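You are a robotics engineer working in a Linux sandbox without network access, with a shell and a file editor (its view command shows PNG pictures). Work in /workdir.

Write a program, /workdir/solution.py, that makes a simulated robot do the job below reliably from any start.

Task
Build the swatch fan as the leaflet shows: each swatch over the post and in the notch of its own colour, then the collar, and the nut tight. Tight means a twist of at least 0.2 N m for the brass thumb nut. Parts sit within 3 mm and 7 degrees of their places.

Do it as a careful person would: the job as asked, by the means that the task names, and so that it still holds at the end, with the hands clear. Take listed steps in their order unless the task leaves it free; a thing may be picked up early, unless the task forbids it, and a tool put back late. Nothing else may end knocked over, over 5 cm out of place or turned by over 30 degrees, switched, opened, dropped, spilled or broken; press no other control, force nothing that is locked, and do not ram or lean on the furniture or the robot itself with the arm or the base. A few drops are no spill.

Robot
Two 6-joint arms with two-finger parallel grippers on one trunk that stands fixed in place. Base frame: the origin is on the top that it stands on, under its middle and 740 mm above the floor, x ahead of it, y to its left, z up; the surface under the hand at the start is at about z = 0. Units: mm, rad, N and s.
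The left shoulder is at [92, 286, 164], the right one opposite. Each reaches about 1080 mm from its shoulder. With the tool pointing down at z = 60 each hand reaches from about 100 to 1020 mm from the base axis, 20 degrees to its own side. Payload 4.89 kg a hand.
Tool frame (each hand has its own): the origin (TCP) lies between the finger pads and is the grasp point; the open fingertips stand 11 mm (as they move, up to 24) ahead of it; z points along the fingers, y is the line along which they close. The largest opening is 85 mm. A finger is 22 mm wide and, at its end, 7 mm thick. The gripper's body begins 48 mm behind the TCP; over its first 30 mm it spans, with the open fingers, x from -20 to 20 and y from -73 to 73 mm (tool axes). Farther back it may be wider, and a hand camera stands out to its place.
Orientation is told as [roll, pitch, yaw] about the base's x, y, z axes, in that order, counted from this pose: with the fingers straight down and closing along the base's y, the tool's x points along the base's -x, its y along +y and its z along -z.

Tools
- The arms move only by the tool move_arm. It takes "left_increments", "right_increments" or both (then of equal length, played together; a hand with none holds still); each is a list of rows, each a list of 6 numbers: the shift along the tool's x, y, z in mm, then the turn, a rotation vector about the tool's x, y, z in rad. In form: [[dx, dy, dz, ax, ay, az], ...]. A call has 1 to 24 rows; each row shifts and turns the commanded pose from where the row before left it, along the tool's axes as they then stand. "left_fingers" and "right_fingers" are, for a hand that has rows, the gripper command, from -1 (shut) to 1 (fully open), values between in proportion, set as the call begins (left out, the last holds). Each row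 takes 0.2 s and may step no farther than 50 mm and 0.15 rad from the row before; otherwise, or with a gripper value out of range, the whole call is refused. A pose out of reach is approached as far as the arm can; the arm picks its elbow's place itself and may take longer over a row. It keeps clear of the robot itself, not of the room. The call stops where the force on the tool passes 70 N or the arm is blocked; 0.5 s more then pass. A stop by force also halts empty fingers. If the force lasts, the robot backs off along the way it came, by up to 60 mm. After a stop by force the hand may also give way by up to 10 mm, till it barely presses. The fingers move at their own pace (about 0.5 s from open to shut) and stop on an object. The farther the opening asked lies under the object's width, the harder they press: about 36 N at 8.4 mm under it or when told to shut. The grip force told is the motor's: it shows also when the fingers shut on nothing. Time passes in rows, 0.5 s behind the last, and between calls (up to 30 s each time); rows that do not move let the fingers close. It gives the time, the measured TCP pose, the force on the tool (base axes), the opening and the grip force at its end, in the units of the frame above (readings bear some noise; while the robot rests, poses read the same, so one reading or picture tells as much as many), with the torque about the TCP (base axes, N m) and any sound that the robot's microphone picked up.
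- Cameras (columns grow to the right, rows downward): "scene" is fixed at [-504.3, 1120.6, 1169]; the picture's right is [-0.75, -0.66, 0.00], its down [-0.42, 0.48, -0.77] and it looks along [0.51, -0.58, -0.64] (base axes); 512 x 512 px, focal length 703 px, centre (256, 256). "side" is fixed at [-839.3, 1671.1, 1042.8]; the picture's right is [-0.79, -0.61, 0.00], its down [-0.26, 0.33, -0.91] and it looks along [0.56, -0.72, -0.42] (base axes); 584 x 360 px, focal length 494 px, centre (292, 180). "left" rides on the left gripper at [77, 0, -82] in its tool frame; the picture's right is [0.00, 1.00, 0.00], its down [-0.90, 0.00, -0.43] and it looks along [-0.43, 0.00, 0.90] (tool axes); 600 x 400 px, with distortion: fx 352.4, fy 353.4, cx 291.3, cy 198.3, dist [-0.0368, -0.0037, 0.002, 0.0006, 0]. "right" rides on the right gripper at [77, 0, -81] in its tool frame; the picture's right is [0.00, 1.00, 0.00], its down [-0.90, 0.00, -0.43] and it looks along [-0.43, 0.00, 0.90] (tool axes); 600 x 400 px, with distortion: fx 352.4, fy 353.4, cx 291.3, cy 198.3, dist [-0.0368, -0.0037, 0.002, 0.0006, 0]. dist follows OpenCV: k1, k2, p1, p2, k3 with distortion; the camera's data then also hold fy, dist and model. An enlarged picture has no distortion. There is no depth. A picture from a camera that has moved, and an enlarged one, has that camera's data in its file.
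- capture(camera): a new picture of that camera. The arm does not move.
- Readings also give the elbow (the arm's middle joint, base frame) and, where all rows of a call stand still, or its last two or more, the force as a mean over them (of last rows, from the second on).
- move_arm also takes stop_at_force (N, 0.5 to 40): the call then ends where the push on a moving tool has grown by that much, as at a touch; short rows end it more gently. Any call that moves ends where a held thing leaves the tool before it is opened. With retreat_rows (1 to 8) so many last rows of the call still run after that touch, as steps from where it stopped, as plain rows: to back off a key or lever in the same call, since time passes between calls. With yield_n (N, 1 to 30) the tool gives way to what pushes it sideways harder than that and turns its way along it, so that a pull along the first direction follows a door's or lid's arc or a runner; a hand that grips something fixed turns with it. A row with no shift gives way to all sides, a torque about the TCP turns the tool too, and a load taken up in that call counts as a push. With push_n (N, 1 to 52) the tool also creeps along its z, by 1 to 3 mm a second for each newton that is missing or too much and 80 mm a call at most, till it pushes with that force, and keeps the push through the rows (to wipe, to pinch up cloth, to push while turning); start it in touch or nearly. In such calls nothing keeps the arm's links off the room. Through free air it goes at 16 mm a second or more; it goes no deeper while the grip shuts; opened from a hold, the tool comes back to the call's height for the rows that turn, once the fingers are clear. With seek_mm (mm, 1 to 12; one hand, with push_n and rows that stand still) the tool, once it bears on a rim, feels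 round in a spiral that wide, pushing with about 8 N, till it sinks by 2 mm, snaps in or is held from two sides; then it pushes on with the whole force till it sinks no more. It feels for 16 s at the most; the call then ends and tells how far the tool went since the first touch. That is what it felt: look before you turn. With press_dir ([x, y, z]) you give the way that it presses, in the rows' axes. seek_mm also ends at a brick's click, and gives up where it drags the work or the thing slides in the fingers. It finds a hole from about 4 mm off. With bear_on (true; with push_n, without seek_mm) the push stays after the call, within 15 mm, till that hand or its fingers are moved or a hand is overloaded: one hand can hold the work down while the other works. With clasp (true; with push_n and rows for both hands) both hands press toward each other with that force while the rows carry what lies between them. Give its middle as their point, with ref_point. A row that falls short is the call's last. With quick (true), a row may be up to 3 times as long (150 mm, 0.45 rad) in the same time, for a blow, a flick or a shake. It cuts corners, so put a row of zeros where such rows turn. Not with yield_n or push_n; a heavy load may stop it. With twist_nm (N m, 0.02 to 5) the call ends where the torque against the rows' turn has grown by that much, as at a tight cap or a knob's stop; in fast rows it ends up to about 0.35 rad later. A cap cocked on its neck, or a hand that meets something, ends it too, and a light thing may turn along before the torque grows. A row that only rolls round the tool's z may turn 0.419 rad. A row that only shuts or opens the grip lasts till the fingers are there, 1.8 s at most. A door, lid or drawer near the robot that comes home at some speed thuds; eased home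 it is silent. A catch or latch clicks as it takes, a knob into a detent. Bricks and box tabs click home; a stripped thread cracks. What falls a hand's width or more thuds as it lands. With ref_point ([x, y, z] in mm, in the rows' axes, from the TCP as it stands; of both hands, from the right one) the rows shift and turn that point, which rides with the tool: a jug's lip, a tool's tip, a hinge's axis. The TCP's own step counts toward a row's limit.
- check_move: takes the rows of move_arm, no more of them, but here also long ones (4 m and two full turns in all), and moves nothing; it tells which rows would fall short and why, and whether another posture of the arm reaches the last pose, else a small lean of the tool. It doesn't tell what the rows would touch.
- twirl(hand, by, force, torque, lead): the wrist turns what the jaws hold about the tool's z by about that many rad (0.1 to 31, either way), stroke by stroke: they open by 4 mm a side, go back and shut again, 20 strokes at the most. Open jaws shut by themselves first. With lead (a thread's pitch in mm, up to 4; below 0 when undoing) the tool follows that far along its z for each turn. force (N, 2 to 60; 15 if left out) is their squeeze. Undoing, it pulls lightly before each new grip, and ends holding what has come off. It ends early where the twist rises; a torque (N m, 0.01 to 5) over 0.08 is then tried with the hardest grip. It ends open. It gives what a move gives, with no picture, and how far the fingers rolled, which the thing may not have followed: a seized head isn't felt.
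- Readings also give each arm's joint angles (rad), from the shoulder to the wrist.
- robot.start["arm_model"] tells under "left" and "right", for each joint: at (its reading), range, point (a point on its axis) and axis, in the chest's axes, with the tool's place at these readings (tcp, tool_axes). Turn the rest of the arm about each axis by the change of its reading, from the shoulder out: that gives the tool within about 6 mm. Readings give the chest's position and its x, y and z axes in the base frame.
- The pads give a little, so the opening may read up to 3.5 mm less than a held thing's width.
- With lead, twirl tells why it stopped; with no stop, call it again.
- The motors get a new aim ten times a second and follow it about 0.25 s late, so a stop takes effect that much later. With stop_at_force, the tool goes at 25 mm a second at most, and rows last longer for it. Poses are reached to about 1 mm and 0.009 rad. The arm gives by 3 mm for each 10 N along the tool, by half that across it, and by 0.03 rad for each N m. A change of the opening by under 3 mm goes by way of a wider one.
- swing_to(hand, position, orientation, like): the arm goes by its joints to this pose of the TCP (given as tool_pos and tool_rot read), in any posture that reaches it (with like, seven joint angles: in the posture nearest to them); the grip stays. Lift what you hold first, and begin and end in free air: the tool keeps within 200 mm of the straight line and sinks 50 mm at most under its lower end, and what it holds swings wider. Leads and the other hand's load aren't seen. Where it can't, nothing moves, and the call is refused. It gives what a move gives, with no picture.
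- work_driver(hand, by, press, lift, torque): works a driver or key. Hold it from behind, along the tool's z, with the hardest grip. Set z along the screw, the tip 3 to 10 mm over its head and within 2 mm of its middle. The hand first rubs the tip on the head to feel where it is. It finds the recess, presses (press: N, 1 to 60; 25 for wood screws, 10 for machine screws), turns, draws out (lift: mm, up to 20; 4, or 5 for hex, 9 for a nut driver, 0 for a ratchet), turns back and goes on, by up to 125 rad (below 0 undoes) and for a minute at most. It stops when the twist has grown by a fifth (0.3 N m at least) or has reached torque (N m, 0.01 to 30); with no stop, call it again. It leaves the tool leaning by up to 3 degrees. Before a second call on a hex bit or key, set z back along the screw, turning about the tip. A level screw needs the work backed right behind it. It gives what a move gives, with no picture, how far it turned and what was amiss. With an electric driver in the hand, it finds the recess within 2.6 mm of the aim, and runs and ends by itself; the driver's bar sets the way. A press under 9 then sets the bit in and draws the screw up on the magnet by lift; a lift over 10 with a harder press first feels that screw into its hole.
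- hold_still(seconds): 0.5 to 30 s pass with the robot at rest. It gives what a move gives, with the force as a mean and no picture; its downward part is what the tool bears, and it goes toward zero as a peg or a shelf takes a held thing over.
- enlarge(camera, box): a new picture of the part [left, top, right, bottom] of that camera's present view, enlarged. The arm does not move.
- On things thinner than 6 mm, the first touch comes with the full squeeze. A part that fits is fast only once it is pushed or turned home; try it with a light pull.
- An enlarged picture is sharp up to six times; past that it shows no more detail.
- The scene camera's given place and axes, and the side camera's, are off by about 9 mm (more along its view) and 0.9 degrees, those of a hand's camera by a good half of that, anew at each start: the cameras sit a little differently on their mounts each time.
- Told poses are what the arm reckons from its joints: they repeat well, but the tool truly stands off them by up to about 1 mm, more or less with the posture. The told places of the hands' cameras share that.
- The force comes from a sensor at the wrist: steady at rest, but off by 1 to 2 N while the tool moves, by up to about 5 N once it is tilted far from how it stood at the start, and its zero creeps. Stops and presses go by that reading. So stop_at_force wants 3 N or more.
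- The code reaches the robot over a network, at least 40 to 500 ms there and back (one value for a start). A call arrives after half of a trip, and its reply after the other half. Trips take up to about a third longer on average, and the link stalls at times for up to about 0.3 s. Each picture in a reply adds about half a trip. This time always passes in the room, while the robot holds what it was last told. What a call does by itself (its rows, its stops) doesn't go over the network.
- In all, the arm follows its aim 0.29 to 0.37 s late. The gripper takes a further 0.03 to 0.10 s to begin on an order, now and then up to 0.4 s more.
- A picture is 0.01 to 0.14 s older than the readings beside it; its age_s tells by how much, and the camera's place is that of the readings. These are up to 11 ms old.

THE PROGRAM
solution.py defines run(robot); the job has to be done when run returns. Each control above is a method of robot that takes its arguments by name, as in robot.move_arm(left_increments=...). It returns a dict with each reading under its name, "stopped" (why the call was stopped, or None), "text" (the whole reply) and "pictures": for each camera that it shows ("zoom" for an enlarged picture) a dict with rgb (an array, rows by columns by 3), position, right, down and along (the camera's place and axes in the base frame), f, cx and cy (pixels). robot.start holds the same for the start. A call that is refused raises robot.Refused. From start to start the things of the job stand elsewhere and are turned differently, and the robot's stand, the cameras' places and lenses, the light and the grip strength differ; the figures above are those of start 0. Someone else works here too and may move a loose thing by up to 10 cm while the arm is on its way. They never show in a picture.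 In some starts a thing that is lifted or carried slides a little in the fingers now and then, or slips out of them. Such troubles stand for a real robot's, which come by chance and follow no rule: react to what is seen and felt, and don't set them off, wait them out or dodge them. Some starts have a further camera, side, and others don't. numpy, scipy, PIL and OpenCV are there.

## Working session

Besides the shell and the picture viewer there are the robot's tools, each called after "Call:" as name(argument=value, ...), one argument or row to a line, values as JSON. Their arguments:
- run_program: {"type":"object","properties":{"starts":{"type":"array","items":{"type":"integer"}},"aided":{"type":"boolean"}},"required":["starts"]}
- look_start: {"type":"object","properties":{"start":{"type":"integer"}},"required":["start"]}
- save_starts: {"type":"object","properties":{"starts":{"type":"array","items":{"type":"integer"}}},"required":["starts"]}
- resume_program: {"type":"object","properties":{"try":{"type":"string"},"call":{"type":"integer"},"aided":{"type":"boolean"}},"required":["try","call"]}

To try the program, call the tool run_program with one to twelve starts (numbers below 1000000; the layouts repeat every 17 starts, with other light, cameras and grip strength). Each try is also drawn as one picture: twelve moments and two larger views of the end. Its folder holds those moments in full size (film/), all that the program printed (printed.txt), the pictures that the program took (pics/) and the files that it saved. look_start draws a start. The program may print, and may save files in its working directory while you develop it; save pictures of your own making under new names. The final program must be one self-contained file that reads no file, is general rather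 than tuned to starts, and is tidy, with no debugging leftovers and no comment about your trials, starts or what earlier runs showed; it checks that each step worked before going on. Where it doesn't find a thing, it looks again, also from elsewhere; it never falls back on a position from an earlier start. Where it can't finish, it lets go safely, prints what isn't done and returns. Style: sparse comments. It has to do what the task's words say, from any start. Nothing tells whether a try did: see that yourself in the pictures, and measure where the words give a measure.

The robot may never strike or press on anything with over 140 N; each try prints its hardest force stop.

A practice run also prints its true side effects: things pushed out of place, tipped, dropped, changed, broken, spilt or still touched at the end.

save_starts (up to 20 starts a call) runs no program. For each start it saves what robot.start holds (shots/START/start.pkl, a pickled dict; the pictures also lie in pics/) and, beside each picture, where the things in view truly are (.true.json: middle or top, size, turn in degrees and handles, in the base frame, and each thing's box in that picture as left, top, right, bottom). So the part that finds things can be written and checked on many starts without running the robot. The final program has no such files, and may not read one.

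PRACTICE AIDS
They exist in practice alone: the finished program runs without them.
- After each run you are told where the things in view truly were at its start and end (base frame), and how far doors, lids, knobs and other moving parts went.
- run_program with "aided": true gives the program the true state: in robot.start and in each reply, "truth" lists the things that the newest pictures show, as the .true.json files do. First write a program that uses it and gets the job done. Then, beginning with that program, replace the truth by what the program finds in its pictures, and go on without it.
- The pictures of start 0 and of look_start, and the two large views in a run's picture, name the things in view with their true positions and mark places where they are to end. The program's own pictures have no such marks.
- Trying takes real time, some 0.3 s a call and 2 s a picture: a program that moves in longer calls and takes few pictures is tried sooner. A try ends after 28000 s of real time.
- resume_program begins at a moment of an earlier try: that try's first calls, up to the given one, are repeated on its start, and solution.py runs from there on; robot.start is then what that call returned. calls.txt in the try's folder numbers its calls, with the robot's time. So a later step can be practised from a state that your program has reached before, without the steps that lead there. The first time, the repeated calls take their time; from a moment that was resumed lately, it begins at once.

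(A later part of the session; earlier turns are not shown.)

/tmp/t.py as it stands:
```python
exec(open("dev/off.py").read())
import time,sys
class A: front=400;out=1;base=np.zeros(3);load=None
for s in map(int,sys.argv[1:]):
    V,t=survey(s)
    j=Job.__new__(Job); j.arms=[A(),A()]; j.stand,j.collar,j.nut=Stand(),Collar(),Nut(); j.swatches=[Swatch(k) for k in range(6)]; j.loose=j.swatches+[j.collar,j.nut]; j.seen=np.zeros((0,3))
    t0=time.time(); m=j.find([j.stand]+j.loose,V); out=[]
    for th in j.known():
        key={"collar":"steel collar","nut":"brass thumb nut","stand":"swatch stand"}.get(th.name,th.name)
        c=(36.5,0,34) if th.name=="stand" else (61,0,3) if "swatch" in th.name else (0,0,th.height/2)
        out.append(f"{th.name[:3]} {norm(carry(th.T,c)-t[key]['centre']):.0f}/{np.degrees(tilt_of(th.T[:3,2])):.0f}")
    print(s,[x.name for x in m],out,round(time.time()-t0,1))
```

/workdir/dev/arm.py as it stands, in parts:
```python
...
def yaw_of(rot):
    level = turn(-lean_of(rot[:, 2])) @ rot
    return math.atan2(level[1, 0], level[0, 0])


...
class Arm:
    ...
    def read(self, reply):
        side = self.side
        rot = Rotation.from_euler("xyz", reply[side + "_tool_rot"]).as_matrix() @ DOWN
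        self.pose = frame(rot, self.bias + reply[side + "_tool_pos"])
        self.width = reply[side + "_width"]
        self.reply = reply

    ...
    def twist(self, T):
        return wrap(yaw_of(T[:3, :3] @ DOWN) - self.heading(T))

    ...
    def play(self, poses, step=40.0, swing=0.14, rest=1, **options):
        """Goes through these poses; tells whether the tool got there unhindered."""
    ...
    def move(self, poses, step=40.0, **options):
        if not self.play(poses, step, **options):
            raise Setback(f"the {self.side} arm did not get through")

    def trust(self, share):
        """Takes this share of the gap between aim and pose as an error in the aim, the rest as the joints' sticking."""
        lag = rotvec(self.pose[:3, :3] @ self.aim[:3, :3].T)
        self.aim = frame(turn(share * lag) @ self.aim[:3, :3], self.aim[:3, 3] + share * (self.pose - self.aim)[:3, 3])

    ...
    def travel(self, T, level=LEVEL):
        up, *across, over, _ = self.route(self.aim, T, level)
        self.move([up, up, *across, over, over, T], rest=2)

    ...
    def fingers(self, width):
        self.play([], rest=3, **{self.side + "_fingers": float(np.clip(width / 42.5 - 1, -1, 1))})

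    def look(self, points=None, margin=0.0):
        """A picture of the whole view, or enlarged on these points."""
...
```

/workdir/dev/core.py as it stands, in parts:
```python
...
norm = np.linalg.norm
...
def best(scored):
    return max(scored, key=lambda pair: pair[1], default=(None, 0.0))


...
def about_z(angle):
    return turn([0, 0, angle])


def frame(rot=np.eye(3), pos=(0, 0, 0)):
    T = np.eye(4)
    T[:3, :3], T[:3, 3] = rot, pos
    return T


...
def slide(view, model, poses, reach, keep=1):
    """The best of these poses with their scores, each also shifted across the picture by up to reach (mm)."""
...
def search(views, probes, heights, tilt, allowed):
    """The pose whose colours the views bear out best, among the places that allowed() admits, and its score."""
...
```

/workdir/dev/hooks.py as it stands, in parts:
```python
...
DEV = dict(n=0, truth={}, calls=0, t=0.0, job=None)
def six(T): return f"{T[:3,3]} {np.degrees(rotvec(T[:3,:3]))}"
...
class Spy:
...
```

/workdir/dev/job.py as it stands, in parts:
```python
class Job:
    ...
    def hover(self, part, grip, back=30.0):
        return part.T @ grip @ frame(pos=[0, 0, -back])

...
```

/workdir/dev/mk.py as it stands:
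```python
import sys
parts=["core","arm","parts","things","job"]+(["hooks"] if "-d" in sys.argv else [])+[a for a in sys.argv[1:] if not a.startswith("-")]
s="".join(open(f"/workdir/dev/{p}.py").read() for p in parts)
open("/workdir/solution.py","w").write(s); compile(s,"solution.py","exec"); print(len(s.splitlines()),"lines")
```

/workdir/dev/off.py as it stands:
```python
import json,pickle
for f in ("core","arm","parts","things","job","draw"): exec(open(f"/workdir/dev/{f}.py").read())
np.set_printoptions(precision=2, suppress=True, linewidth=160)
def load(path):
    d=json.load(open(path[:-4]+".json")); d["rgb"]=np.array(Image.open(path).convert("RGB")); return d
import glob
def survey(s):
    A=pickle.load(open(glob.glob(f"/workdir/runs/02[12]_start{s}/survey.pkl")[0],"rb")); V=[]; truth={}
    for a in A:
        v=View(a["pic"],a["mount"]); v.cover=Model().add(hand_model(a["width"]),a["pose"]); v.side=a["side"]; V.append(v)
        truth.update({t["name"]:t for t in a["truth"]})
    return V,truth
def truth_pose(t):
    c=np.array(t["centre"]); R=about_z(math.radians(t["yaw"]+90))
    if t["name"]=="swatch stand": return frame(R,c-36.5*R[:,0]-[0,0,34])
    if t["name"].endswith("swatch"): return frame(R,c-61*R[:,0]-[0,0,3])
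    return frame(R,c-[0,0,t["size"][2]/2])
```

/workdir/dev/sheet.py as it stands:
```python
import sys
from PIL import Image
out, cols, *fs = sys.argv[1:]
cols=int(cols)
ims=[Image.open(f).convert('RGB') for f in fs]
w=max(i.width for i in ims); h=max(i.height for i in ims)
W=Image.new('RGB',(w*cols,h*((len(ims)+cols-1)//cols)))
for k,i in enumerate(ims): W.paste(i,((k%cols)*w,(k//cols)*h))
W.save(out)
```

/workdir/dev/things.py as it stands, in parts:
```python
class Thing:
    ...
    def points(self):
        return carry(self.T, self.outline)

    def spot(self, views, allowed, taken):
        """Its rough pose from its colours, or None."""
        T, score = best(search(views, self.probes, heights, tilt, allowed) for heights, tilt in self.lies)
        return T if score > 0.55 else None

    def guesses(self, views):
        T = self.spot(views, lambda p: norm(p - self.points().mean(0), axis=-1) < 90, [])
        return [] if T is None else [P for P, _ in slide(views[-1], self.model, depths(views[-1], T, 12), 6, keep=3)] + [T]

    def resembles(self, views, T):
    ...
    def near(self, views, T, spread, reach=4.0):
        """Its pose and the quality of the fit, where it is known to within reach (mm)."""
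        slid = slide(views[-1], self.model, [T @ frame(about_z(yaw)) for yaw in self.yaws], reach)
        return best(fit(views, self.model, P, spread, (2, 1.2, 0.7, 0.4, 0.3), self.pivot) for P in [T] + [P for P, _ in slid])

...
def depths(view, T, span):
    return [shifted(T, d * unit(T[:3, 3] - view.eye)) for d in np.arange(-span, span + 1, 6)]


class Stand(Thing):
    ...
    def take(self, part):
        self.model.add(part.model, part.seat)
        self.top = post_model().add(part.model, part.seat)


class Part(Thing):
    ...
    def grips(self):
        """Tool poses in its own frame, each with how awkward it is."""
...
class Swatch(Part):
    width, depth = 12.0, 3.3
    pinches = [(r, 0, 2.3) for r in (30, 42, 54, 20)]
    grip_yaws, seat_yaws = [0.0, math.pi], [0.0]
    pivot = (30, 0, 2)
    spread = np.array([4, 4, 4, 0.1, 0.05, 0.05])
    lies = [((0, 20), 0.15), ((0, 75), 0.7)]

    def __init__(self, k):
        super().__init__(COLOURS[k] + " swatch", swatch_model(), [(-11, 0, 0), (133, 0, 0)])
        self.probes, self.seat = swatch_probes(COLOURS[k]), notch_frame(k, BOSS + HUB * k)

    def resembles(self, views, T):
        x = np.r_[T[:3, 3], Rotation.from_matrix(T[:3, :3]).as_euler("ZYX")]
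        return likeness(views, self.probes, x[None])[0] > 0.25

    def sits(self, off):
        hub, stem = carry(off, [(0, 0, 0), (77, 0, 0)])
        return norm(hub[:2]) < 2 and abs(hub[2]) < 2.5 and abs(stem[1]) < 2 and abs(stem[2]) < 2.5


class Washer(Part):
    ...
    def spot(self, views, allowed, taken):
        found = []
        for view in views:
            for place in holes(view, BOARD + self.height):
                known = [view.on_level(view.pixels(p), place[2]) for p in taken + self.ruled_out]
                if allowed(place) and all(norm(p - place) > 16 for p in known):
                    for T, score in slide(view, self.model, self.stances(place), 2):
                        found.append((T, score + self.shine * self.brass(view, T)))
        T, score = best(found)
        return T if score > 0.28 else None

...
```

```bash
cd /workdir && python3 - <<'E'
p="/workdir/dev/things.py"; s=open(p).read()
s=s.replace('''        T, score = best(search(views, self.probes, heights, tilt, allowed) for heights, tilt in self.lies)
        return T if score > 0.55 else None
''','''        found = []
        for heights, tilt in self.lies:
            found.append(search(views, self.probes, heights, tilt, allowed))
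            if found[-1][1] > 0.72:
                break
        T, score = best(found)
        return T if score > 0.5 else None
''')
s=s.replace("lies = [((0, 20), 0.15), ((0, 75), 0.7)]","lies = [((12, 17), 0), ((0, 75), 0.7)]")
s=s.replace('''        T = self.spot(views, lambda p: norm(p - self.points().mean(0), axis=-1) < 90, [])
        return [] if T is None else [P for P, _ in slide(views[-1], self.model, depths(views[-1], T, 12), 6, keep=3)] + [T]
''','''        middle = self.points().mean(0)
        found = [search(views, self.probes, *lie, lambda p: norm(p - middle, axis=-1) < 90) for lie in self.lies]
        found = [T for T, score in found if score > 0.35]
        return found + [P for T in found for P, _ in slide(views[-1], self.model, depths(views[-1], T, 12), 6, keep=2)]
''')
open(p,"w").write(s)
E
OMP_NUM_THREADS=1 python3 /tmp/t.py 17 18 19 20 21 22 23 24 25 & OMP_NUM_THREADS=1 python3 /tmp/t.py 26 27 28 29 30 31 32 33; wait; cat runs/022_start29/printed.txt; python3 dev/mk.py -d
```

```text
26 [] ['sta 4/0', 'red 1/0', 'ora 2/0', 'yel 2/0', 'gre 3/0', 'blu 1/0', 'pur 2/0', 'col 1/0', 'nut 1/0'] 9.2
27 [] ['sta 4/0', 'red 1/0', 'ora 3/0', 'yel 3/0', 'gre 3/0', 'blu 3/0', 'pur 3/0', 'col 6/0', 'nut 6/0'] 11.4
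28 [] ['sta 5/0', 'red 2/0', 'ora 2/0', 'yel 2/0', 'gre 2/0', 'blu 3/0', 'pur 1/0', 'col 0/0', 'nut 1/0'] 12.2
29 ['red swatch', 'yellow swatch', 'blue swatch', 'collar', 'nut'] ['sta 6/0', 'ora 4/0', 'gre 4/0', 'pur 4/0'] 6.9
30 [] ['sta 3/0', 'red 2/0', 'ora 3/0', 'yel 2/0', 'gre 3/0', 'blu 3/0', 'pur 1/0', 'col 4/37', 'nut 5/0'] 10.1
31 [] ['sta 3/0', 'red 3/0', 'ora 3/0', 'yel 2/0', 'gre 4/0', 'blu 3/0', 'pur 2/0', 'col 8/0', 'nut 0/0'] 10.5
32 [] ['sta 8/0', 'red 2/0', 'ora 2/0', 'yel 1/0', 'gre 2/0', 'blu 2/0', 'pur 18/22', 'col 212/0', 'nut 2/0'] 12.8
33 [] ['sta 3/0', 'red 1/0', 'ora 3/0', 'yel 3/0', 'gre 2/0', 'blu 2/0', 'pur 2/0', 'col 7/0', 'nut 8/0'] 14.0
17 [] ['sta 4/0', 'red 2/0', 'ora 2/0', 'yel 2/0', 'gre 2/0', 'blu 2/0', 'pur 2/0', 'col 1/0', 'nut 5/0'] 11.5
18 [] ['sta 2/0', 'red 2/0', 'ora 3/0', 'yel 3/0', 'gre 2/0', 'blu 1/0', 'pur 2/0', 'col 4/37', 'nut 2/0'] 12.3
19 [] ['sta 4/0', 'red 2/0', 'ora 2/0', 'yel 1/0', 'gre 1/0', 'blu 3/0', 'pur 3/0', 'col 2/37', 'nut 1/0'] 26.1
20 [] ['sta 4/0', 'red 3/0', 'ora 4/0', 'yel 2/0', 'gre 2/0', 'blu 1/0', 'pur 4/0', 'col 2/0', 'nut 2/0'] 11.5
21 [] ['sta 4/0', 'red 3/0', 'ora 3/0', 'yel 2/0', 'gre 3/0', 'blu 1/0', 'pur 3/0', 'col 1/0', 'nut 5/37'] 13.7
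22 [] ['sta 5/0', 'red 2/0', 'ora 1/0', 'yel 2/0', 'gre 2/0', 'blu 2/0', 'pur 3/0', 'col 1/0', 'nut 6/0'] 10.1
23 [] ['sta 2/0', 'red 4/0', 'ora 3/0', 'yel 2/0', 'gre 3/0', 'blu 2/0', 'pur 2/0', 'col 1/0', 'nut 1/0'] 11.3
24 [] ['sta 4/0', 'red 2/0', 'ora 2/0', 'yel 2/0', 'gre 6/0', 'blu 4/0', 'pur 2/0', 'col 3/0', 'nut 1/0'] 14.3
25 [] ['sta 3/0', 'red 2/0', 'ora 3/0', 'yel 1/0', 'gre 3/0', 'blu 2/0', 'pur 3/0', 'col 1/0', 'nut 1/0'] 12.9
right cam 0.99 [ 0.57  4.91 -9.76] [-0.08  0.24  0.26]
right -200 0 stopped in row 5 (right hand): the arm was blocked; the commanded pose is now the measured one
right -200 0.44 stopped in row 4 (right hand): the arm was blocked (forearm on something outside); the commanded pose is now the measured one
left cam 0.75 [ 3.34  2.54 -2.31] [ 0.28 -0.34  0.28]
1323 lines
```

Call:
run_program(
  starts=[12],
  aided=true,
)

```text
start 12: the program ran to its end; ended at 637 s after 326 calls; force stops 0; side effects: none; picture: runs/024_start12/film.png
truly, at the start (base frame, mm): swatch stand middle [297.0, 10.0, 40.0], turned 30.0 degrees; red swatch middle [337.0, -214.0, 18.0], turned -88.0 degrees; orange swatch middle [322.0, 226.0, 18.0], turned -88.0 degrees; yellow swatch middle [341.0, -334.0, 18.0], turned -88.0 degrees; green swatch middle [320.0, 286.0, 18.0], turned -88.0 degrees; blue swatch middle [339.0, -274.0, 18.0], turned -88.0 degrees; purple swatch middle [324.0, 166.0, 18.0], turned -88.0 degrees; steel collar middle [154.0, 181.0, 10.0], turned 140.0 degrees; brass thumb nut middle [393.0, -173.0, 13.0], turned -13.0 degrees; swatch fan leaflet middle [593.0, -76.0, 133.0], turned -91.0 degrees; grey work board middle [299.0, -25.0, 8.0], turned -88.0 degrees
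truly, at the end (base frame, mm): swatch stand middle [297.0, 10.0, 40.0], turned 30.0 degrees; red swatch middle [255.0, -11.0, 27.0], turned 80.0 degrees; orange swatch middle [264.0, 9.0, 32.0], turned 60.0 degrees; yellow swatch middle [277.0, 25.0, 37.0], turned 40.0 degrees; green swatch middle [294.0, 35.0, 42.0], turned 20.0 degrees; blue swatch middle [315.0, 39.0, 47.0], turned 0.0 degrees; purple swatch middle [336.0, 35.0, 52.0], turned -20.0 degrees; steel collar middle [315.0, -22.0, 58.0], turned 139.0 degrees; brass thumb nut middle [316.0, -22.0, 74.0], turned 7.0 degrees; grey work board middle [299.0, -25.0, 8.0], turned -88.0 degrees; swatch fan leaflet middle [593.0, -76.0, 133.0], turned -91.0 degrees; folded purple t-shirt middle [222.0, 758.0, 29.0], turned -89.0 degrees
] cpu 3.0
[246 476s] sits purple swatch False [-0.38  0.58  4.3 ] [-0.74  1.74 -0.04]
the purple swatch does not sit in its place
[249 482s] #45 match stand x1 q=0.32 [316.08 -20.77   6.04] [ -0.23  -0.13 119.74] err [ 0.85  0.92 -0.03] cpu 5.4
[252 493s] #46 match stand x2 q=0.27 [316.43 -20.65   5.52] [ -0.14  -0.64 120.02] err [ 0.95  0.72 -0.37] cpu 9.6
[255 505s] #47 match purple swatch x1 q=0.63 [315.99 -20.15  51.93] [-1.33  0.74 69.64] err [1.2  1.1  1.55] cpu 0.3
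[258 511s] #48 match purple swatch x2 q=0.51 [315.52 -20.24  49.65] [-0.41 -1.35 69.21] err [1.09 0.76 1.54] cpu 2.5
[258 511s] sits purple swatch True [0.59 0.54 1.27] [-0.85 -0.36 -0.58]
[258 511s] ===== collar
[261 519s] #49 match collar x1 q=0.90 [154.26 182.21   6.05] [-0.2  -0.28 -0.  ] err [0.24 1.22 0.05] cpu 0.1
[265 526s] #50 match collar x2 q=0.79 [154.33 182.05   5.64] [-0.05 -0.63  0.  ] err [ 0.28  1.06 -0.36] cpu 0.2
[267 526s] plan collar left berth 0 [ 0.    0.   25.23] [  0.   0. -30.] twist 0.13 cpu 0.4
[271 537s] #51 pick collar q=0.96 moved [-0.12 -0.18 -0.25] [ 0.02  0.19 -0.  ]
[279 549s] #52 sight collar q=0.73 moved [ 0.41  0.2  -0.18] [ 0.43  0.16 -0.  ]
[279 549s] #53 sight stand q=0.40 moved [0.62 0.41 1.04] [ 0.01  0.   -0.05]
[282 560s]    down [-0.95  0.11 -1.63] free
[288 568s] #54 match collar x1 q=0.90 [315.33 -20.83  54.09] [-0.75 -1.07 -0.26] err [0.26 1.22 0.09] cpu 0.1
[291 574s] #55 match collar x2 q=0.83 [315.3  -20.93  53.88] [-0.81 -0.44 -0.27] err [ 0.27  1.12 -0.12] cpu 0.2
[291 574s] sits collar True [-0.11  0.57 -0.65] [  -0.8     1.1  -120.44]
[291 574s] ===== nut
[297 587s] #56 match nut x1 q=0.71 [ 392.26 -172.34    6.92] [-0.09  0.74  2.48] err [-0.66  0.67  0.42] cpu 0.1
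[301 594s] #57 match nut x2 q=0.74 [ 392.35 -172.21    6.72] [0.52 0.5  2.44] err [-0.59  0.73  0.22] cpu 0.2
[303 594s] plan nut right berth 0 [ 0.   0.  26.6] [0. 0. 0.] twist -0.26 cpu 0.2
[307 604s] #58 pick nut q=0.82 moved [-0.2   0.01  0.46] [-0.17 -0.13  0.09]
[315 616s] #59 sight nut q=0.71 moved [ 0.11  0.12 -0.85] [-0.42 -0.06 -0.08]
[315 616s] #60 sight stand q=0.39 moved [ 0.56  1.93 -0.03] [ 0.    0.01 -0.65]
[317 623s]    down [-0.62  0.05 -0.26] stop
[323 631s] #61 match nut x1 q=0.85 [315.   -21.6   69.94] [ 0.18 -0.85 22.17] err [-1.09  0.37  2.44] cpu 0.1
[326 637s] #62 match nut x2 q=0.82 [315.29 -21.49  69.03] [-0.16 -1.21 22.12] err [-0.85  0.5   1.53] cpu 0.2
[326 637s] sits nut True [-0.36 -0.94 -0.64] [ -1.01  -0.06 -97.52]
[326 637s] end; cpu 63
```

```bash
cd /workdir && cut -c1-190 runs/024_start12/printed.txt | head -120
```

```text
[9 11s] camera right 0.94 [0.78 1.29 8.32] [-0.35 -0.39  0.14]
[17 19s] camera left 0.98 [-0.36 -4.35 -1.4 ] [ 0.08 -0.16  0.33]
[18 19s] find 2 views; missing [] [('stand', 'err [ 1.69  1.3  -4.9 ]'), ('red swatch', 'err [-2.58  0.51 -0.34]'), ('orange swatch', 'err [-0.91  1.51  0.65]'), ('yellow swatch', 'err [-3.8
[23 35s] #1 match stand x1 q=0.52 [315.39 -20.34   5.66] [  0.08  -0.27 119.69] err [ 0.28  1.23 -0.23] cpu 0.4
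[26 41s] #2 match stand x2 q=0.48 [315.37 -20.57   5.96] [ -0.03  -0.07 119.74] err [ 0.24  1.1  -0.04] cpu 0.7
[26 41s] ===== red swatch
[32 54s] #3 match red swatch x1 q=0.87 [ 274.91 -215.38   17.15] [-0.17 -0.22  1.88] err [-1.14  0.64  2.38] cpu 0.3
[35 60s] #4 match red swatch x2 q=0.73 [ 275.03 -215.39   15.87] [0.35 0.47 1.91] err [-0.98  0.62  0.37] cpu 0.4
[37 60s] plan red swatch right berth 0 [30.   0.  22.9] [0. 0. 0.] twist -0.23 cpu 0.1
[40 67s] #5 pick red swatch q=0.79 moved [-0.36  0.5   0.22] [-0.   -0.13 -0.08]
[49 82s] #6 sight red swatch q=0.82 moved [ 0.23 -0.7   0.51] [ 0.12 -0.3   0.12]
[49 82s] #7 sight stand q=0.61 moved [0.3  0.98 1.18] [ 0.02  0.01 -0.  ]
[53 101s]    down [ 0.19  0.26 -0.25] stop
[59 109s] #8 match red swatch x1 q=0.72 [314.24 -21.    27.6 ] [  1.33   1.2  169.55] err [-0.7   0.1   4.47] cpu 0.4
[62 115s] #9 match red swatch x2 q=0.59 [313.84 -20.8   24.75] [  0.25  -0.47 169.7 ] err [-1.17  0.08  0.95] cpu 0.3
[62 115s] sits red swatch True [0.44 0.13 0.31] [-0.31 -0.23  0.01]
[62 115s] ===== orange swatch
[67 125s] #10 match orange swatch x1 q=0.66 [260.29 225.35  16.53] [0.81 0.18 1.87] err [-0.73  1.31  1.35] cpu 0.4
[70 131s] #11 match orange swatch x2 q=0.56 [260.93 224.91  15.19] [-1.96 -4.22  2.13] err [-0.5   1.36  4.63] cpu 1.9
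[72 131s] plan orange swatch left berth 0 [30.   0.  22.9] [0. 0. 0.] twist 0.26 cpu 0.1
[76 141s] #12 pick orange swatch q=0.62 moved [-0.21 -0.02 -1.07] [ 0.06  0.17 -0.15]
[85 158s] #13 sight orange swatch q=0.71 moved [-0.55 -0.24  1.02] [1.21 3.39 0.25]
[85 158s] #14 sight stand q=0.50 moved [-0.6  -0.41 -0.2 ] [ 0.01  0.01 -0.13]
[88 170s]    down [-1.06 -0.16 16.37] stop
[90 177s]    down [-1.49 -0.25  0.51] stop
[96 185s] #15 match orange swatch x1 q=0.81 [315.76 -21.48  31.55] [  0.77  -0.33 149.43] err [0.26 0.51 3.21] cpu 0.3
[99 191s] #16 match orange swatch x2 q=0.57 [315.84 -21.37  28.64] [ -1.41  -0.25 149.29] err [ 0.34  0.78 -1.38] cpu 0.4
[99 191s] sits orange swatch True [-0.31  0.35 -0.31] [-0.46  0.93 -0.77]
[99 191s] ===== yellow swatch
[105 202s] #17 match yellow swatch x1 q=0.82 [ 279.06 -335.26   17.14] [-0.32 -0.35  2.04] err [-1.    0.93  2.51] cpu 1.5
[108 208s] #18 match yellow swatch x2 q=0.77 [ 279.11 -335.35   15.69] [-0.25  0.36  2.  ] err [-0.91  0.79  0.3 ] cpu 0.4
[110 208s] plan yellow swatch right berth 0 [30.   0.  22.9] [0. 0. 0.] twist 0.23 cpu 0.1
[113 216s] #19 pick yellow swatch q=0.72 moved [-0.26 -0.15  0.55] [ 0.04 -0.1  -0.09]
[122 230s] #20 sight yellow swatch q=0.64 moved [0.06 0.43 0.66] [-0.02 -0.5   0.23]
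[122 230s] #21 sight stand q=0.60 moved [-0.02  1.07  1.24] [-0.   -0.01 -0.17]
[125 240s]    down [ 0.05 -0.04 23.06] stop
[127 244s]    down [ 0.07 -0.14 23.13] stop
[129 247s]    down [ 0.17 -0.52 23.01] stop
[132 256s]    down [ 0.47 -0.59  0.21] stop
[138 264s] #22 match yellow swatch x1 q=0.64 [314.82 -21.29  38.57] [ -1.3   -0.74 130.09] err [-0.52  0.37  3.83] cpu 0.4
[141 271s] #23 match yellow swatch x2 q=0.57 [314.88 -20.59  35.43] [ -0.67  -1.83 130.38] err [-0.71  0.82  1.56] cpu 0.4
[141 271s] sits yellow swatch True [-0.02 -0.57  0.5 ] [-1.55 -0.15  0.6 ]
[141 271s] ===== green swatch
[147 282s] #24 match green swatch x1 q=0.81 [257.9  285.5   16.49] [ 0.83 -0.06  1.84] err [-1.13  1.41  1.57] cpu 0.3
[150 288s] #25 match green swatch x2 q=0.69 [257.94 285.31  15.16] [ 0.86 -0.36  2.01] err [-1.12  1.4   0.55] cpu 0.4
[152 288s] plan green swatch left berth 0 [30.   0.  22.9] [0. 0. 0.] twist 0.05 cpu 0.1
[156 298s] #26 pick green swatch q=0.79 moved [ 0.38 -0.52 -0.67] [-0.1  -0.01 -0.29]
[165 312s] #27 sight green swatch q=0.74 moved [0.27 0.17 0.87] [-0.57  0.93  0.  ]
[165 312s] #28 sight stand q=0.41 moved [-0.86 -1.05  0.37] [-0.   -0.    0.11]
[169 326s]    down [ 0.14  0.31 -1.7 ] stop
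[175 335s] #29 match green swatch x1 q=0.54 [315.63 -21.21  44.71] [ -0.97   0.43 109.94] err [0.8  0.17 4.77] cpu 0.4
[178 341s] #30 match green swatch x2 q=0.59 [315.07 -20.51  39.12] [  0.09  -0.88 109.74] err [0.44 0.87 0.65] cpu 0.3
[178 341s] sits green swatch True [0.62 0.45 0.61] [-0.57 -0.51 -0.13]
[178 341s] ===== blue swatch
[183 351s] #31 match blue swatch x1 q=0.88 [ 276.75 -275.27   16.78] [-0.12 -0.39  1.99] err [-1.31  0.85  2.19] cpu 0.3
[186 356s] #32 match blue swatch x2 q=0.76 [ 276.89 -275.25   15.39] [ 0.71 -0.34  1.97] err [-1.17  0.81  0.77] cpu 0.4
[188 356s] plan blue swatch right berth 0 [30.   0.  22.9] [0. 0. 0.] twist -0.00 cpu 0.1
[191 364s] #33 pick blue swatch q=0.80 moved [0.08 0.05 0.31] [-0.09  0.01 -0.13]
[199 376s] #34 sight blue swatch q=0.67 moved [-0.16 -0.8   0.54] [-0.23  0.18  0.22]
[199 376s] #35 sight stand q=0.43 moved [0.31 1.32 1.6 ] [ 0.   0.  -0.2]
[202 389s]    down [-0.27 -0.4   0.24] stop
[208 398s] #36 match blue swatch x1 q=0.73 [314.39 -21.6   49.89] [-0.68  0.6  89.4 ] err [-0.97  0.44  5.03] cpu 0.3
[211 404s] #37 match blue swatch x2 q=0.54 [314.38 -21.14  45.99] [ 0.6   1.96 89.41] err [-0.93  0.9   1.06] cpu 0.4
[211 404s] sits blue swatch True [-0.01  0.21  1.04] [ 1.67  0.87 -0.33]
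[211 404s] ===== purple swatch
[217 420s] #38 match purple swatch x1 q=0.63 [262.91 165.63  17.21] [-2.31 -5.79  2.8 ] err [-0.78  2.84  8.29] cpu 0.3
[220 426s] #39 match purple swatch x2 q=0.49 [262.55 165.02  14.55] [-0.04  0.98  1.77] err [-0.44  0.91 -1.49] cpu 2.6
[222 426s] plan purple swatch left berth 0 [30.   0.  22.9] [0. 0. 0.] twist 0.46 cpu 0.1
[226 437s] #40 pick purple swatch q=0.78 moved [-0.08 -0.32  0.3 ] [ 0.04 -0.19  0.32]
[234 450s] #41 sight purple swatch q=0.79 moved [-0.06  0.56  0.55] [-0.88  0.47  0.05]
[234 450s] #42 sight stand q=0.37 moved [-0.91 -0.19  1.28] [-0.    0.01 -0.34]
[237 462s]    down [ 0.58  0.15 -2.28] free
[243 470s] #43 match purple swatch x1 q=0.70 [314.22 -20.32  53.33] [-1.09  0.07 69.52] err [-0.46  0.86  3.66] cpu 0.4
[246 476s] #44 match purple swatch x2 q=0.44 [314.29 -20.32  52.25] [-1.74  1.02 69.54] err [-0.4   0.9   1.41] cpu 3.0
[246 476s] sits purple swatch False [-0.38  0.58  4.3 ] [-0.74  1.74 -0.04]
the purple swatch does not sit in its place
[249 482s] #45 match stand x1 q=0.32 [316.08 -20.77   6.04] [ -0.23  -0.13 119.74] err [ 0.85  0.92 -0.03] cpu 5.4
[252 493s] #46 match stand x2 q=0.27 [316.43 -20.65   5.52] [ -0.14  -0.64 120.02] err [ 0.95  0.72 -0.37] cpu 9.6
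[255 505s] #47 match purple swatch x1 q=0.63 [315.99 -20.15  51.93] [-1.33  0.74 69.64] err [1.2  1.1  1.55] cpu 0.3
[258 511s] #48 match purple swatch x2 q=0.51 [315.52 -20.24  49.65] [-0.41 -1.35 69.21] err [1.09 0.76 1.54] cpu 2.5
[258 511s] sits purple swatch True [0.59 0.54 1.27] [-0.85 -0.36 -0.58]
[258 511s] ===== collar
[261 519s] #49 match collar x1 q=0.90 [154.26 182.21   6.05] [-0.2  -0.28 -0.  ] err [0.24 1.22 0.05] cpu 0.1
[265 526s] #50 match collar x2 q=0.79 [154.33 182.05   5.64] [-0.05 -0.63  0.  ] err [ 0.28  1.06 -0.36] cpu 0.2
[267 526s] plan collar left berth 0 [ 0.    0.   25.23] [  0.   0. -30.] twist 0.13 cpu 0.4
[271 537s] #51 pick collar q=0.96 moved [-0.12 -0.18 -0.25] [ 0.02  0.19 -0.  ]
[279 549s] #52 sight collar q=0.73 moved [ 0.41  0.2  -0.18] [ 0.43  0.16 -0.  ]
[279 549s] #53 sight stand q=0.40 moved [0.62 0.41 1.04] [ 0.01  0.   -0.05]
[282 560s]    down [-0.95  0.11 -1.63] free
[288 568s] #54 match collar x1 q=0.90 [315.33 -20.83  54.09] [-0.75 -1.07 -0.26] err [0.26 1.22 0.09] cpu 0.1
[291 574s] #55 match collar x2 q=0.83 [315.3  -20.93  53.88] [-0.81 -0.44 -0.27] err [ 0.27  1.12 -0.12] cpu 0.2
[291 574s] sits collar True [-0.11  0.57 -0.65] [  -0.8     1.1  -120.44]
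[291 574s] ===== nut
[297 587s] #56 match nut x1 q=0.71 [ 392.26 -172.34    6.92] [-0.09  0.74  2.48] err [-0.66  0.67  0.42] cpu 0.1
[301 594s] #57 match nut x2 q=0.74 [ 392.35 -172.21    6.72] [0.52 0.5  2.44] err [-0.59  0.73  0.22] cpu 0.2
[303 594s] plan nut right berth 0 [ 0.   0.  26.6] [0. 0. 0.] twist -0.26 cpu 0.2
[307 604s] #58 pick nut q=0.82 moved [-0.2   0.01  0.46] [-0.17 -0.13  0.09]
[315 616s] #59 sight nut q=0.71 moved [ 0.11  0.12 -0.85] [-0.42 -0.06 -0.08]
[315 616s] #60 sight stand q=0.39 moved [ 0.56  1.93 -0.03] [ 0.    0.01 -0.65]
[317 623s]    down [-0.62  0.05 -0.26] stop
[323 631s] #61 match nut x1 q=0.85 [315.   -21.6   69.94] [ 0.18 -0.85 22.17] err [-1.09  0.37  2.44] cpu 0.1
[326 637s] #62 match nut x2 q=0.82 [315.29 -21.49  69.03] [-0.16 -1.21 22.12] err [-0.85  0.5   1.53] cpu 0.2
[326 637s] sits nut True [-0.36 -0.94 -0.64] [ -1.01  -0.06 -97.52]
[326 637s] end; cpu 63
```

View /workdir/runs/024_start12/film.png

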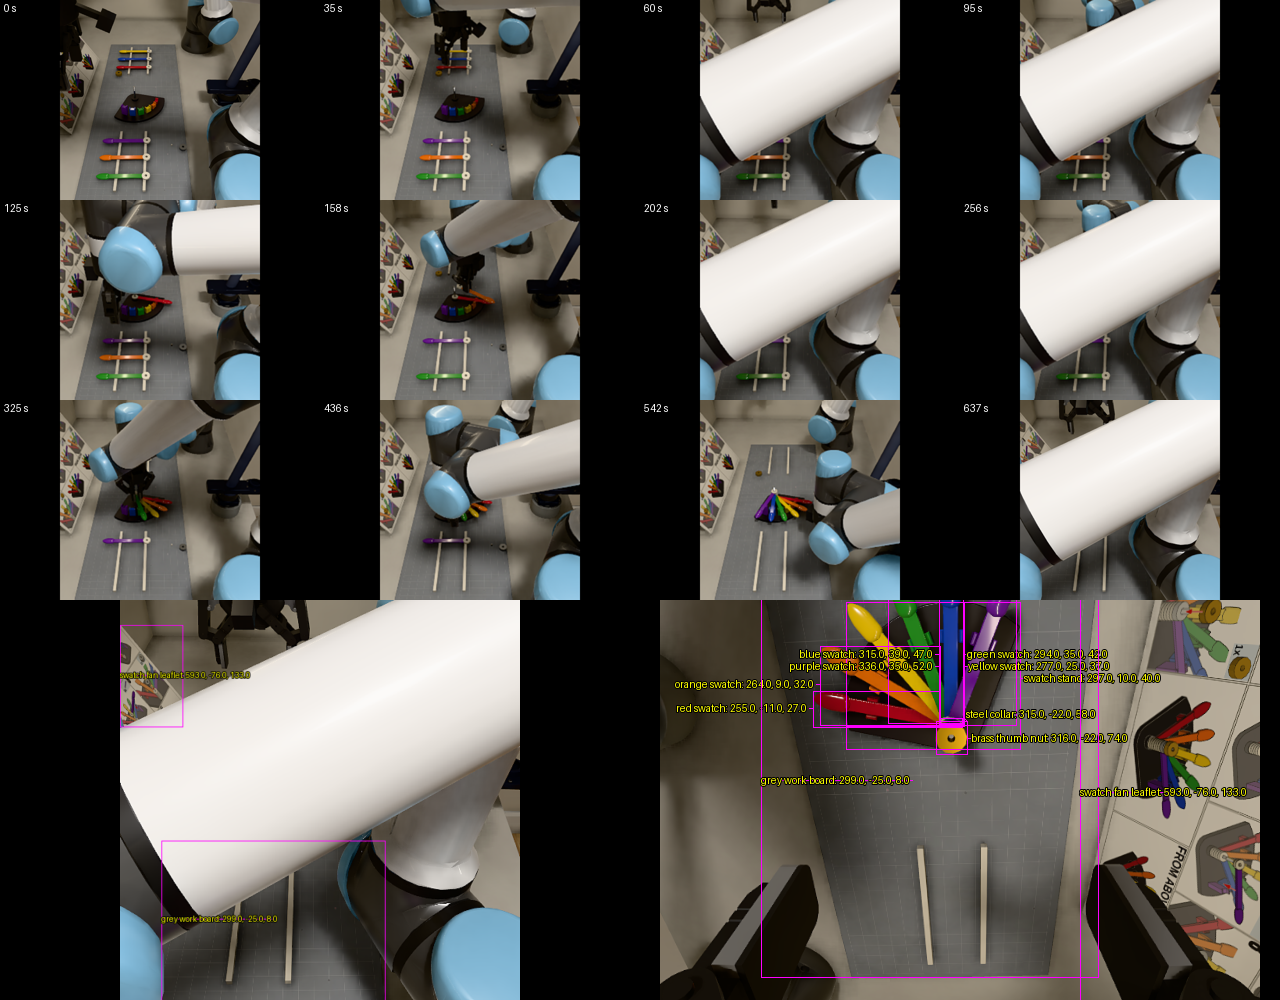

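```bash
cd /workdir/runs/024_start12 && python3 ../../dev/sheet.py /tmp/a.png 1 dbg_011* dbg_039* dbg_044* dbg_046*; ls *.pkl
```

```text
m_044.pkl
m_046.pkl
state_blue.pkl
state_collar.pkl
state_green.pkl
state_nut.pkl
state_orange.pkl
state_purple.pkl
state_red.pkl
state_screw.pkl
state_yellow.pkl
```

View /tmp/a.png

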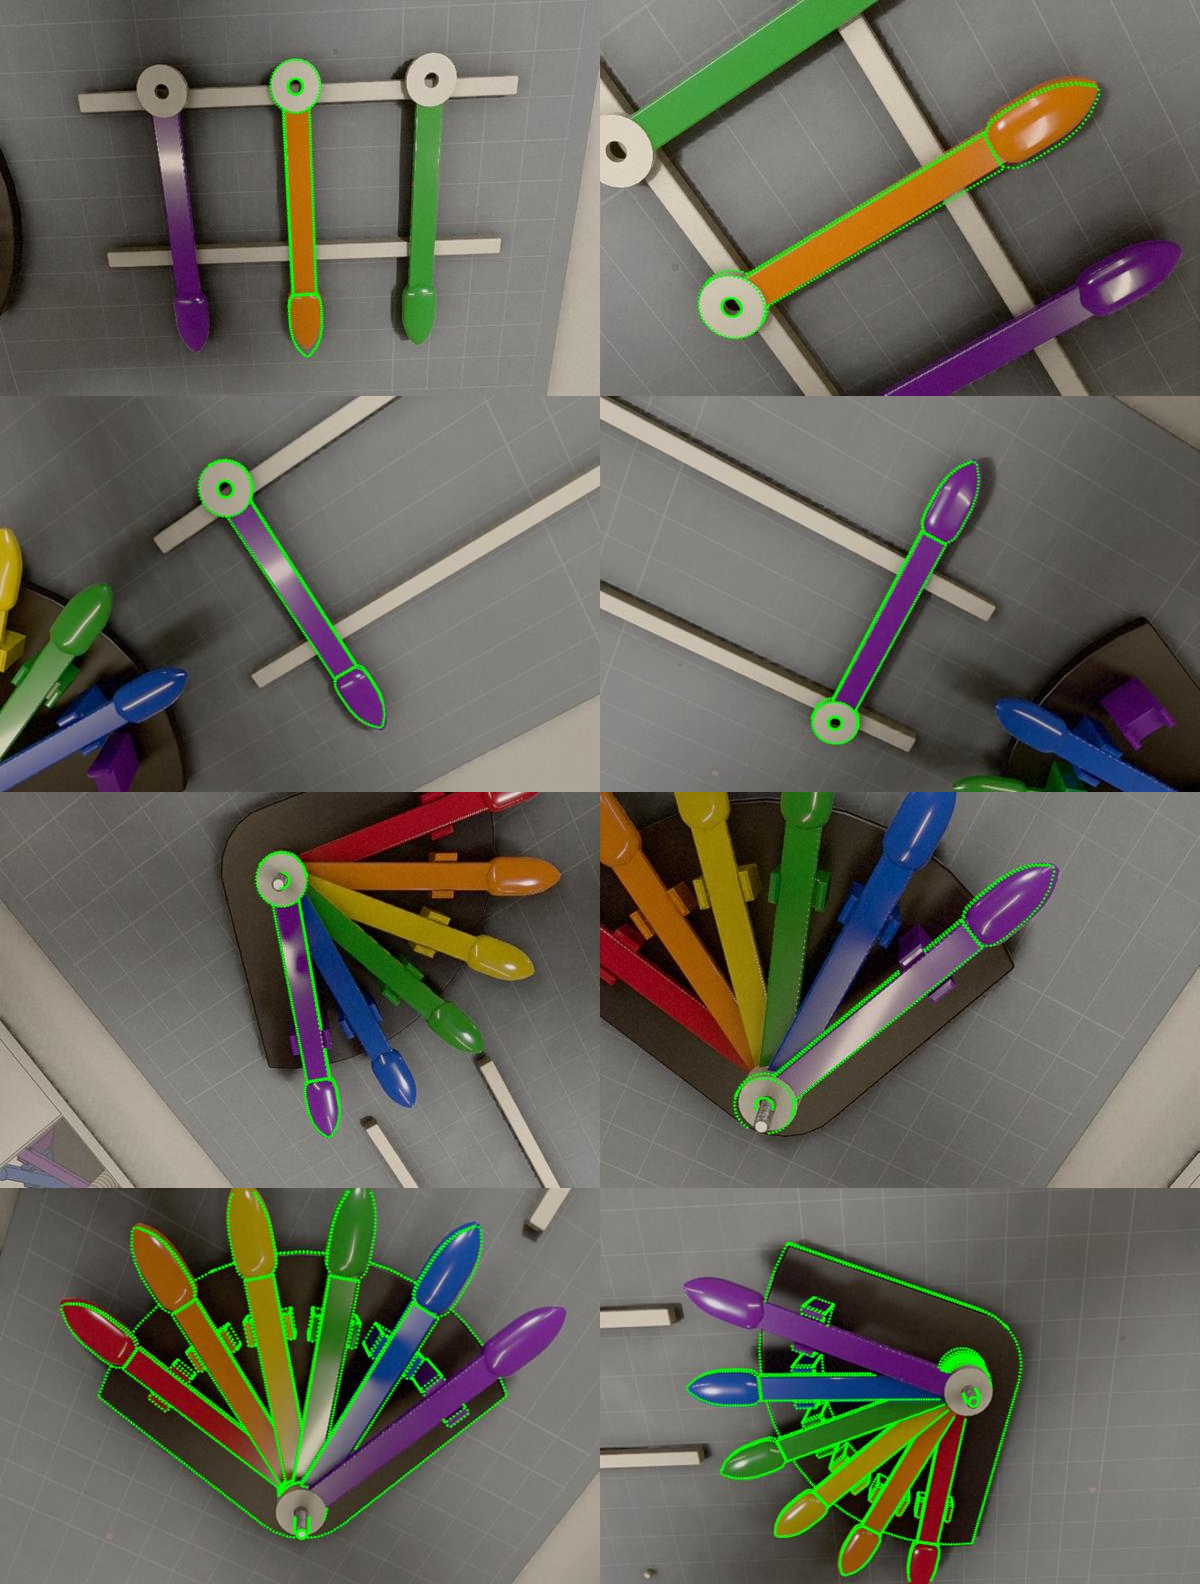

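```bash
cd /workdir && cat > dev/resume.py <<'E'


def restore(robot, state, start):
    """A Job as it was at a saved state of an earlier try."""
    S = pickle.load(open(state, "rb")); first = pickle.load(open(f"/workdir/shots/{start % 17}/start.pkl", "rb"))
    robot = Spy(robot); now = robot.r.start
    robot.start = {**first, **{k: v for k, v in now.items() if k not in ("pictures", "arm_model")}}
    job = Job(robot); DEV["calls"] = S["calls"]; DEV["n"] = 500
    for t in [job.stand] + job.loose: t.T = S["things"][t.name]
    for t in list(job.loose):
        if t.name not in S["loose"]: job.loose.remove(t); job.stand.take(t)
    job.seen, job.homes, job.active = S["seen"], S["homes"], job.arms[S["active"]]
    for a, d, l in zip(job.arms, S["arms"], S["lens"]):
        a.__dict__.update(d); a.lens.__dict__.update(l); a.read(robot.start)
    return robot, job
E
cat > dev/x_nut.py <<'E'


def run(robot):
    robot, job = restore(robot, "/workdir/runs/024_start12/state_screw.pkl", 12)
    arm, nut = job.active, job.nut
    def show(r, tag):
        t=[l for l in r["text"].split("\n") if not l.startswith(("left_","chest","right_elbow","right_joint","right_force"))]
        arm.read(r); print(tag," | ".join(t))
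        arm.look(nut.points(), 10)
        print("   truth",[(t["name"],t["centre"],t["yaw"]) for t in DEV["truth"].values() if "nut" in t["name"] or "stand" in t["name"]])
    nut.T = frame(about_z(yaw_of(nut.T[:3,:3])), nut.T[:3,3])
    grip = min((g for g,c in nut.grips() if c<1), key=lambda g: abs(arm.twist(nut.T@g)))
    arm.fingers(37); arm.travel(job.hover(nut, grip))
    v = arm.look(nut.points(), 10); arm.trust(.7)
    nut.T, q = nut.near([v], nut.T, [3,3,2,1e-3,1e-3,.3]); print(q, six(nut.T))
    arm.move([nut.T@grip], step=8)
    for i in range(4):
        r = robot.twirl(hand="right", by=15, lead=1.0, torque=0.3); show(r, f"twirl{i}")
E
python3 dev/mk.py -d resume x_nut
```

```text
1356 lines
```

Call:
resume_program(
  try="024_start12",
  call=326,
  aided=true,
)

```text
start 12: the program ran to its end; ended at 823 s after 13 calls; force stops 0; side effects: none; picture: runs/025_start12/film.png
truly, at the start (base frame, mm): swatch stand middle [297.0, 10.0, 40.0], turned 30.0 degrees; red swatch middle [337.0, -214.0, 18.0], turned -88.0 degrees; orange swatch middle [322.0, 226.0, 18.0], turned -88.0 degrees; yellow swatch middle [341.0, -334.0, 18.0], turned -88.0 degrees; green swatch middle [320.0, 286.0, 18.0], turned -88.0 degrees; blue swatch middle [339.0, -274.0, 18.0], turned -88.0 degrees; purple swatch middle [324.0, 166.0, 18.0], turned -88.0 degrees; steel collar middle [154.0, 181.0, 10.0], turned 140.0 degrees; brass thumb nut middle [393.0, -173.0, 13.0], turned -13.0 degrees; swatch fan leaflet middle [593.0, -76.0, 133.0], turned -91.0 degrees; grey work board middle [299.0, -25.0, 8.0], turned -88.0 degrees
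truly, at the end (base frame, mm): swatch stand middle [296.0, 8.0, 40.0], turned 28.0 degrees; red swatch middle [253.0, -12.0, 27.0], turned 78.0 degrees; orange swatch middle [262.0, 8.0, 32.0], turned 58.0 degrees; yellow swatch middle [276.0, 23.0, 37.0], turned 38.0 degrees; green swatch middle [294.0, 33.0, 42.0], turned 18.0 degrees; blue swatch middle [315.0, 36.0, 47.0], turned -2.0 degrees; purple swatch middle [336.0, 32.0, 52.0], turned -22.0 degrees; steel collar middle [313.0, -25.0, 58.0], turned 137.0 degrees; brass thumb nut middle [313.0, -24.0, 68.0], turned -32.0 degrees; grey work board middle [299.0, -25.0, 8.0], turned -88.0 degrees; swatch fan leaflet middle [593.0, -76.0, 133.0], turned -91.0 degrees; folded purple t-shirt middle [222.0, 758.0, 29.0], turned -89.0 degrees; folded purple t-shirt middle [229.0, 761.0, 9.0], turned -91.0 degrees
0.923021158962338 [314.91 -21.54  68.72] [-0.   -0.   22.26]
twirl0 t: 700.8 | right_tool_pos: [315.4, -22.2, 92.6] | right_tool_rot: [-0.002, -0.005, -1.518] | right_mean force: [-0.59, 0.0, -0.05] | right_moment: [-0.02, -0.12, -0.01] | right_width: 38.9 | right_gripper_force: 0.1 | fingers rolled: 14.992 | strokes: 6
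   truth [('swatch stand', [297.0, 9.0, 40.0], 30.0), ('brass thumb nut', [315.0, -23.0, 72.0], -132.0)]
twirl1 t: 762.4 | right_tool_pos: [314.0, -22.6, 90.3] | right_tool_rot: [-0.012, 0.007, -0.808] | right_mean force: [-0.52, -0.54, -0.32] | right_moment: [0.0, -0.09, -0.01] | right_width: 38.9 | right_gripper_force: 0.1 | fingers rolled: 14.992 | strokes: 6
   truth [('swatch stand', [297.0, 9.0, 40.0], 29.0), ('brass thumb nut', [314.0, -23.0, 70.0], 89.0)]
[336 810s] STOP twirl the twist at the wrist rose to the torque asked for
twirl2 t: 810.4 | right_tool_pos: [314.2, -23.5, 87.7] | right_tool_rot: [0.004, 0.008, 0.622] | right_mean force: [0.27, -0.75, 0.75] | right_moment: [0.07, 0.01, -0.01] | right_width: 39.6 | right_gripper_force: 0.1 | fingers rolled: 8.936 | strokes: 5 | stopped: the twist at the wrist rose to the torque asked for
   truth [('swatch stand', [296.0, 8.0, 40.0], 29.0), ('brass thumb nut', [314.0, -24.0, 68.0], -32.0)]
[338 823s] STOP twirl the twist at the wrist rose to the torque asked for
twirl3 t: 822.8 | right_tool_pos: [314.2, -23.7, 87.8] | right_tool_rot: [0.003, 0.009, 0.602] | right_mean force: [-0.2, -0.32, -0.2] | right_moment: [-0.02, -0.01, -0.01] | right_width: 36.4 | right_gripper_force: 0.2 | fingers rolled: 0.0 | strokes: 2 | stopped: the twist at the wrist rose to the torque asked for
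   truth [('swatch stand', [296.0, 8.0, 40.0], 28.0), ('brass thumb nut', [313.0, -24.0, 68.0], -32.0)]
```

```bash
cd /workdir && tail -14 runs/025_start12/calls.txt
cat > dev/x_nut.py <<'E'


def run(robot):
    robot, job = restore(robot, "/workdir/runs/024_start12/state_screw.pkl", 12)
    arm, nut = job.active, job.nut
    arm.aim = arm.pose
    def truth():
        arm.look(nut.points(), 10)
        print("   truth",[(t["name"],t["centre"],t["yaw"]) for t in DEV["truth"].values() if "nut" in t["name"] or "stand" in t["name"]])
    def show(tag):
        r=arm.reply; print(tag, r["t"], r["right_tool_pos"], r["right_tool_rot"], "F", r["right_force"], "M", r["right_moment"], r["right_width"], r["stopped"])
    truth(); arm.play([], rest=3); show("open")
    arm.fingers(0); show("shut")
    arm.play([], rest=5, push_n=20, bear_on=True); show("push"); print(arm.reply["text"])
    for i in range(6):
        arm.read(robot.move_arm(right_increments=[[0,0,0,0,0,0.005]]*3+[[0]*6]*2, push_n=20, bear_on=True)); show(f"turn{i}")
        if abs(arm.reply["right_moment"][2])>0.55: break
    truth()
    arm.fingers(37); show("open"); truth()
E
python3 dev/mk.py -d resume x_nut
```

```text
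326 636.8 s enlarge
327 638.7 s move_arm
328 644.2 s move_arm
329 645.8 s move_arm
330 645.8 s enlarge
331 647.6 s move_arm
332 700.8 s twirl
333 700.8 s enlarge
334 762.4 s twirl
335 762.5 s enlarge
336 810.4 s twirl
337 810.4 s enlarge
338 822.8 s twirl
339 822.8 s enlarge
1357 lines
```

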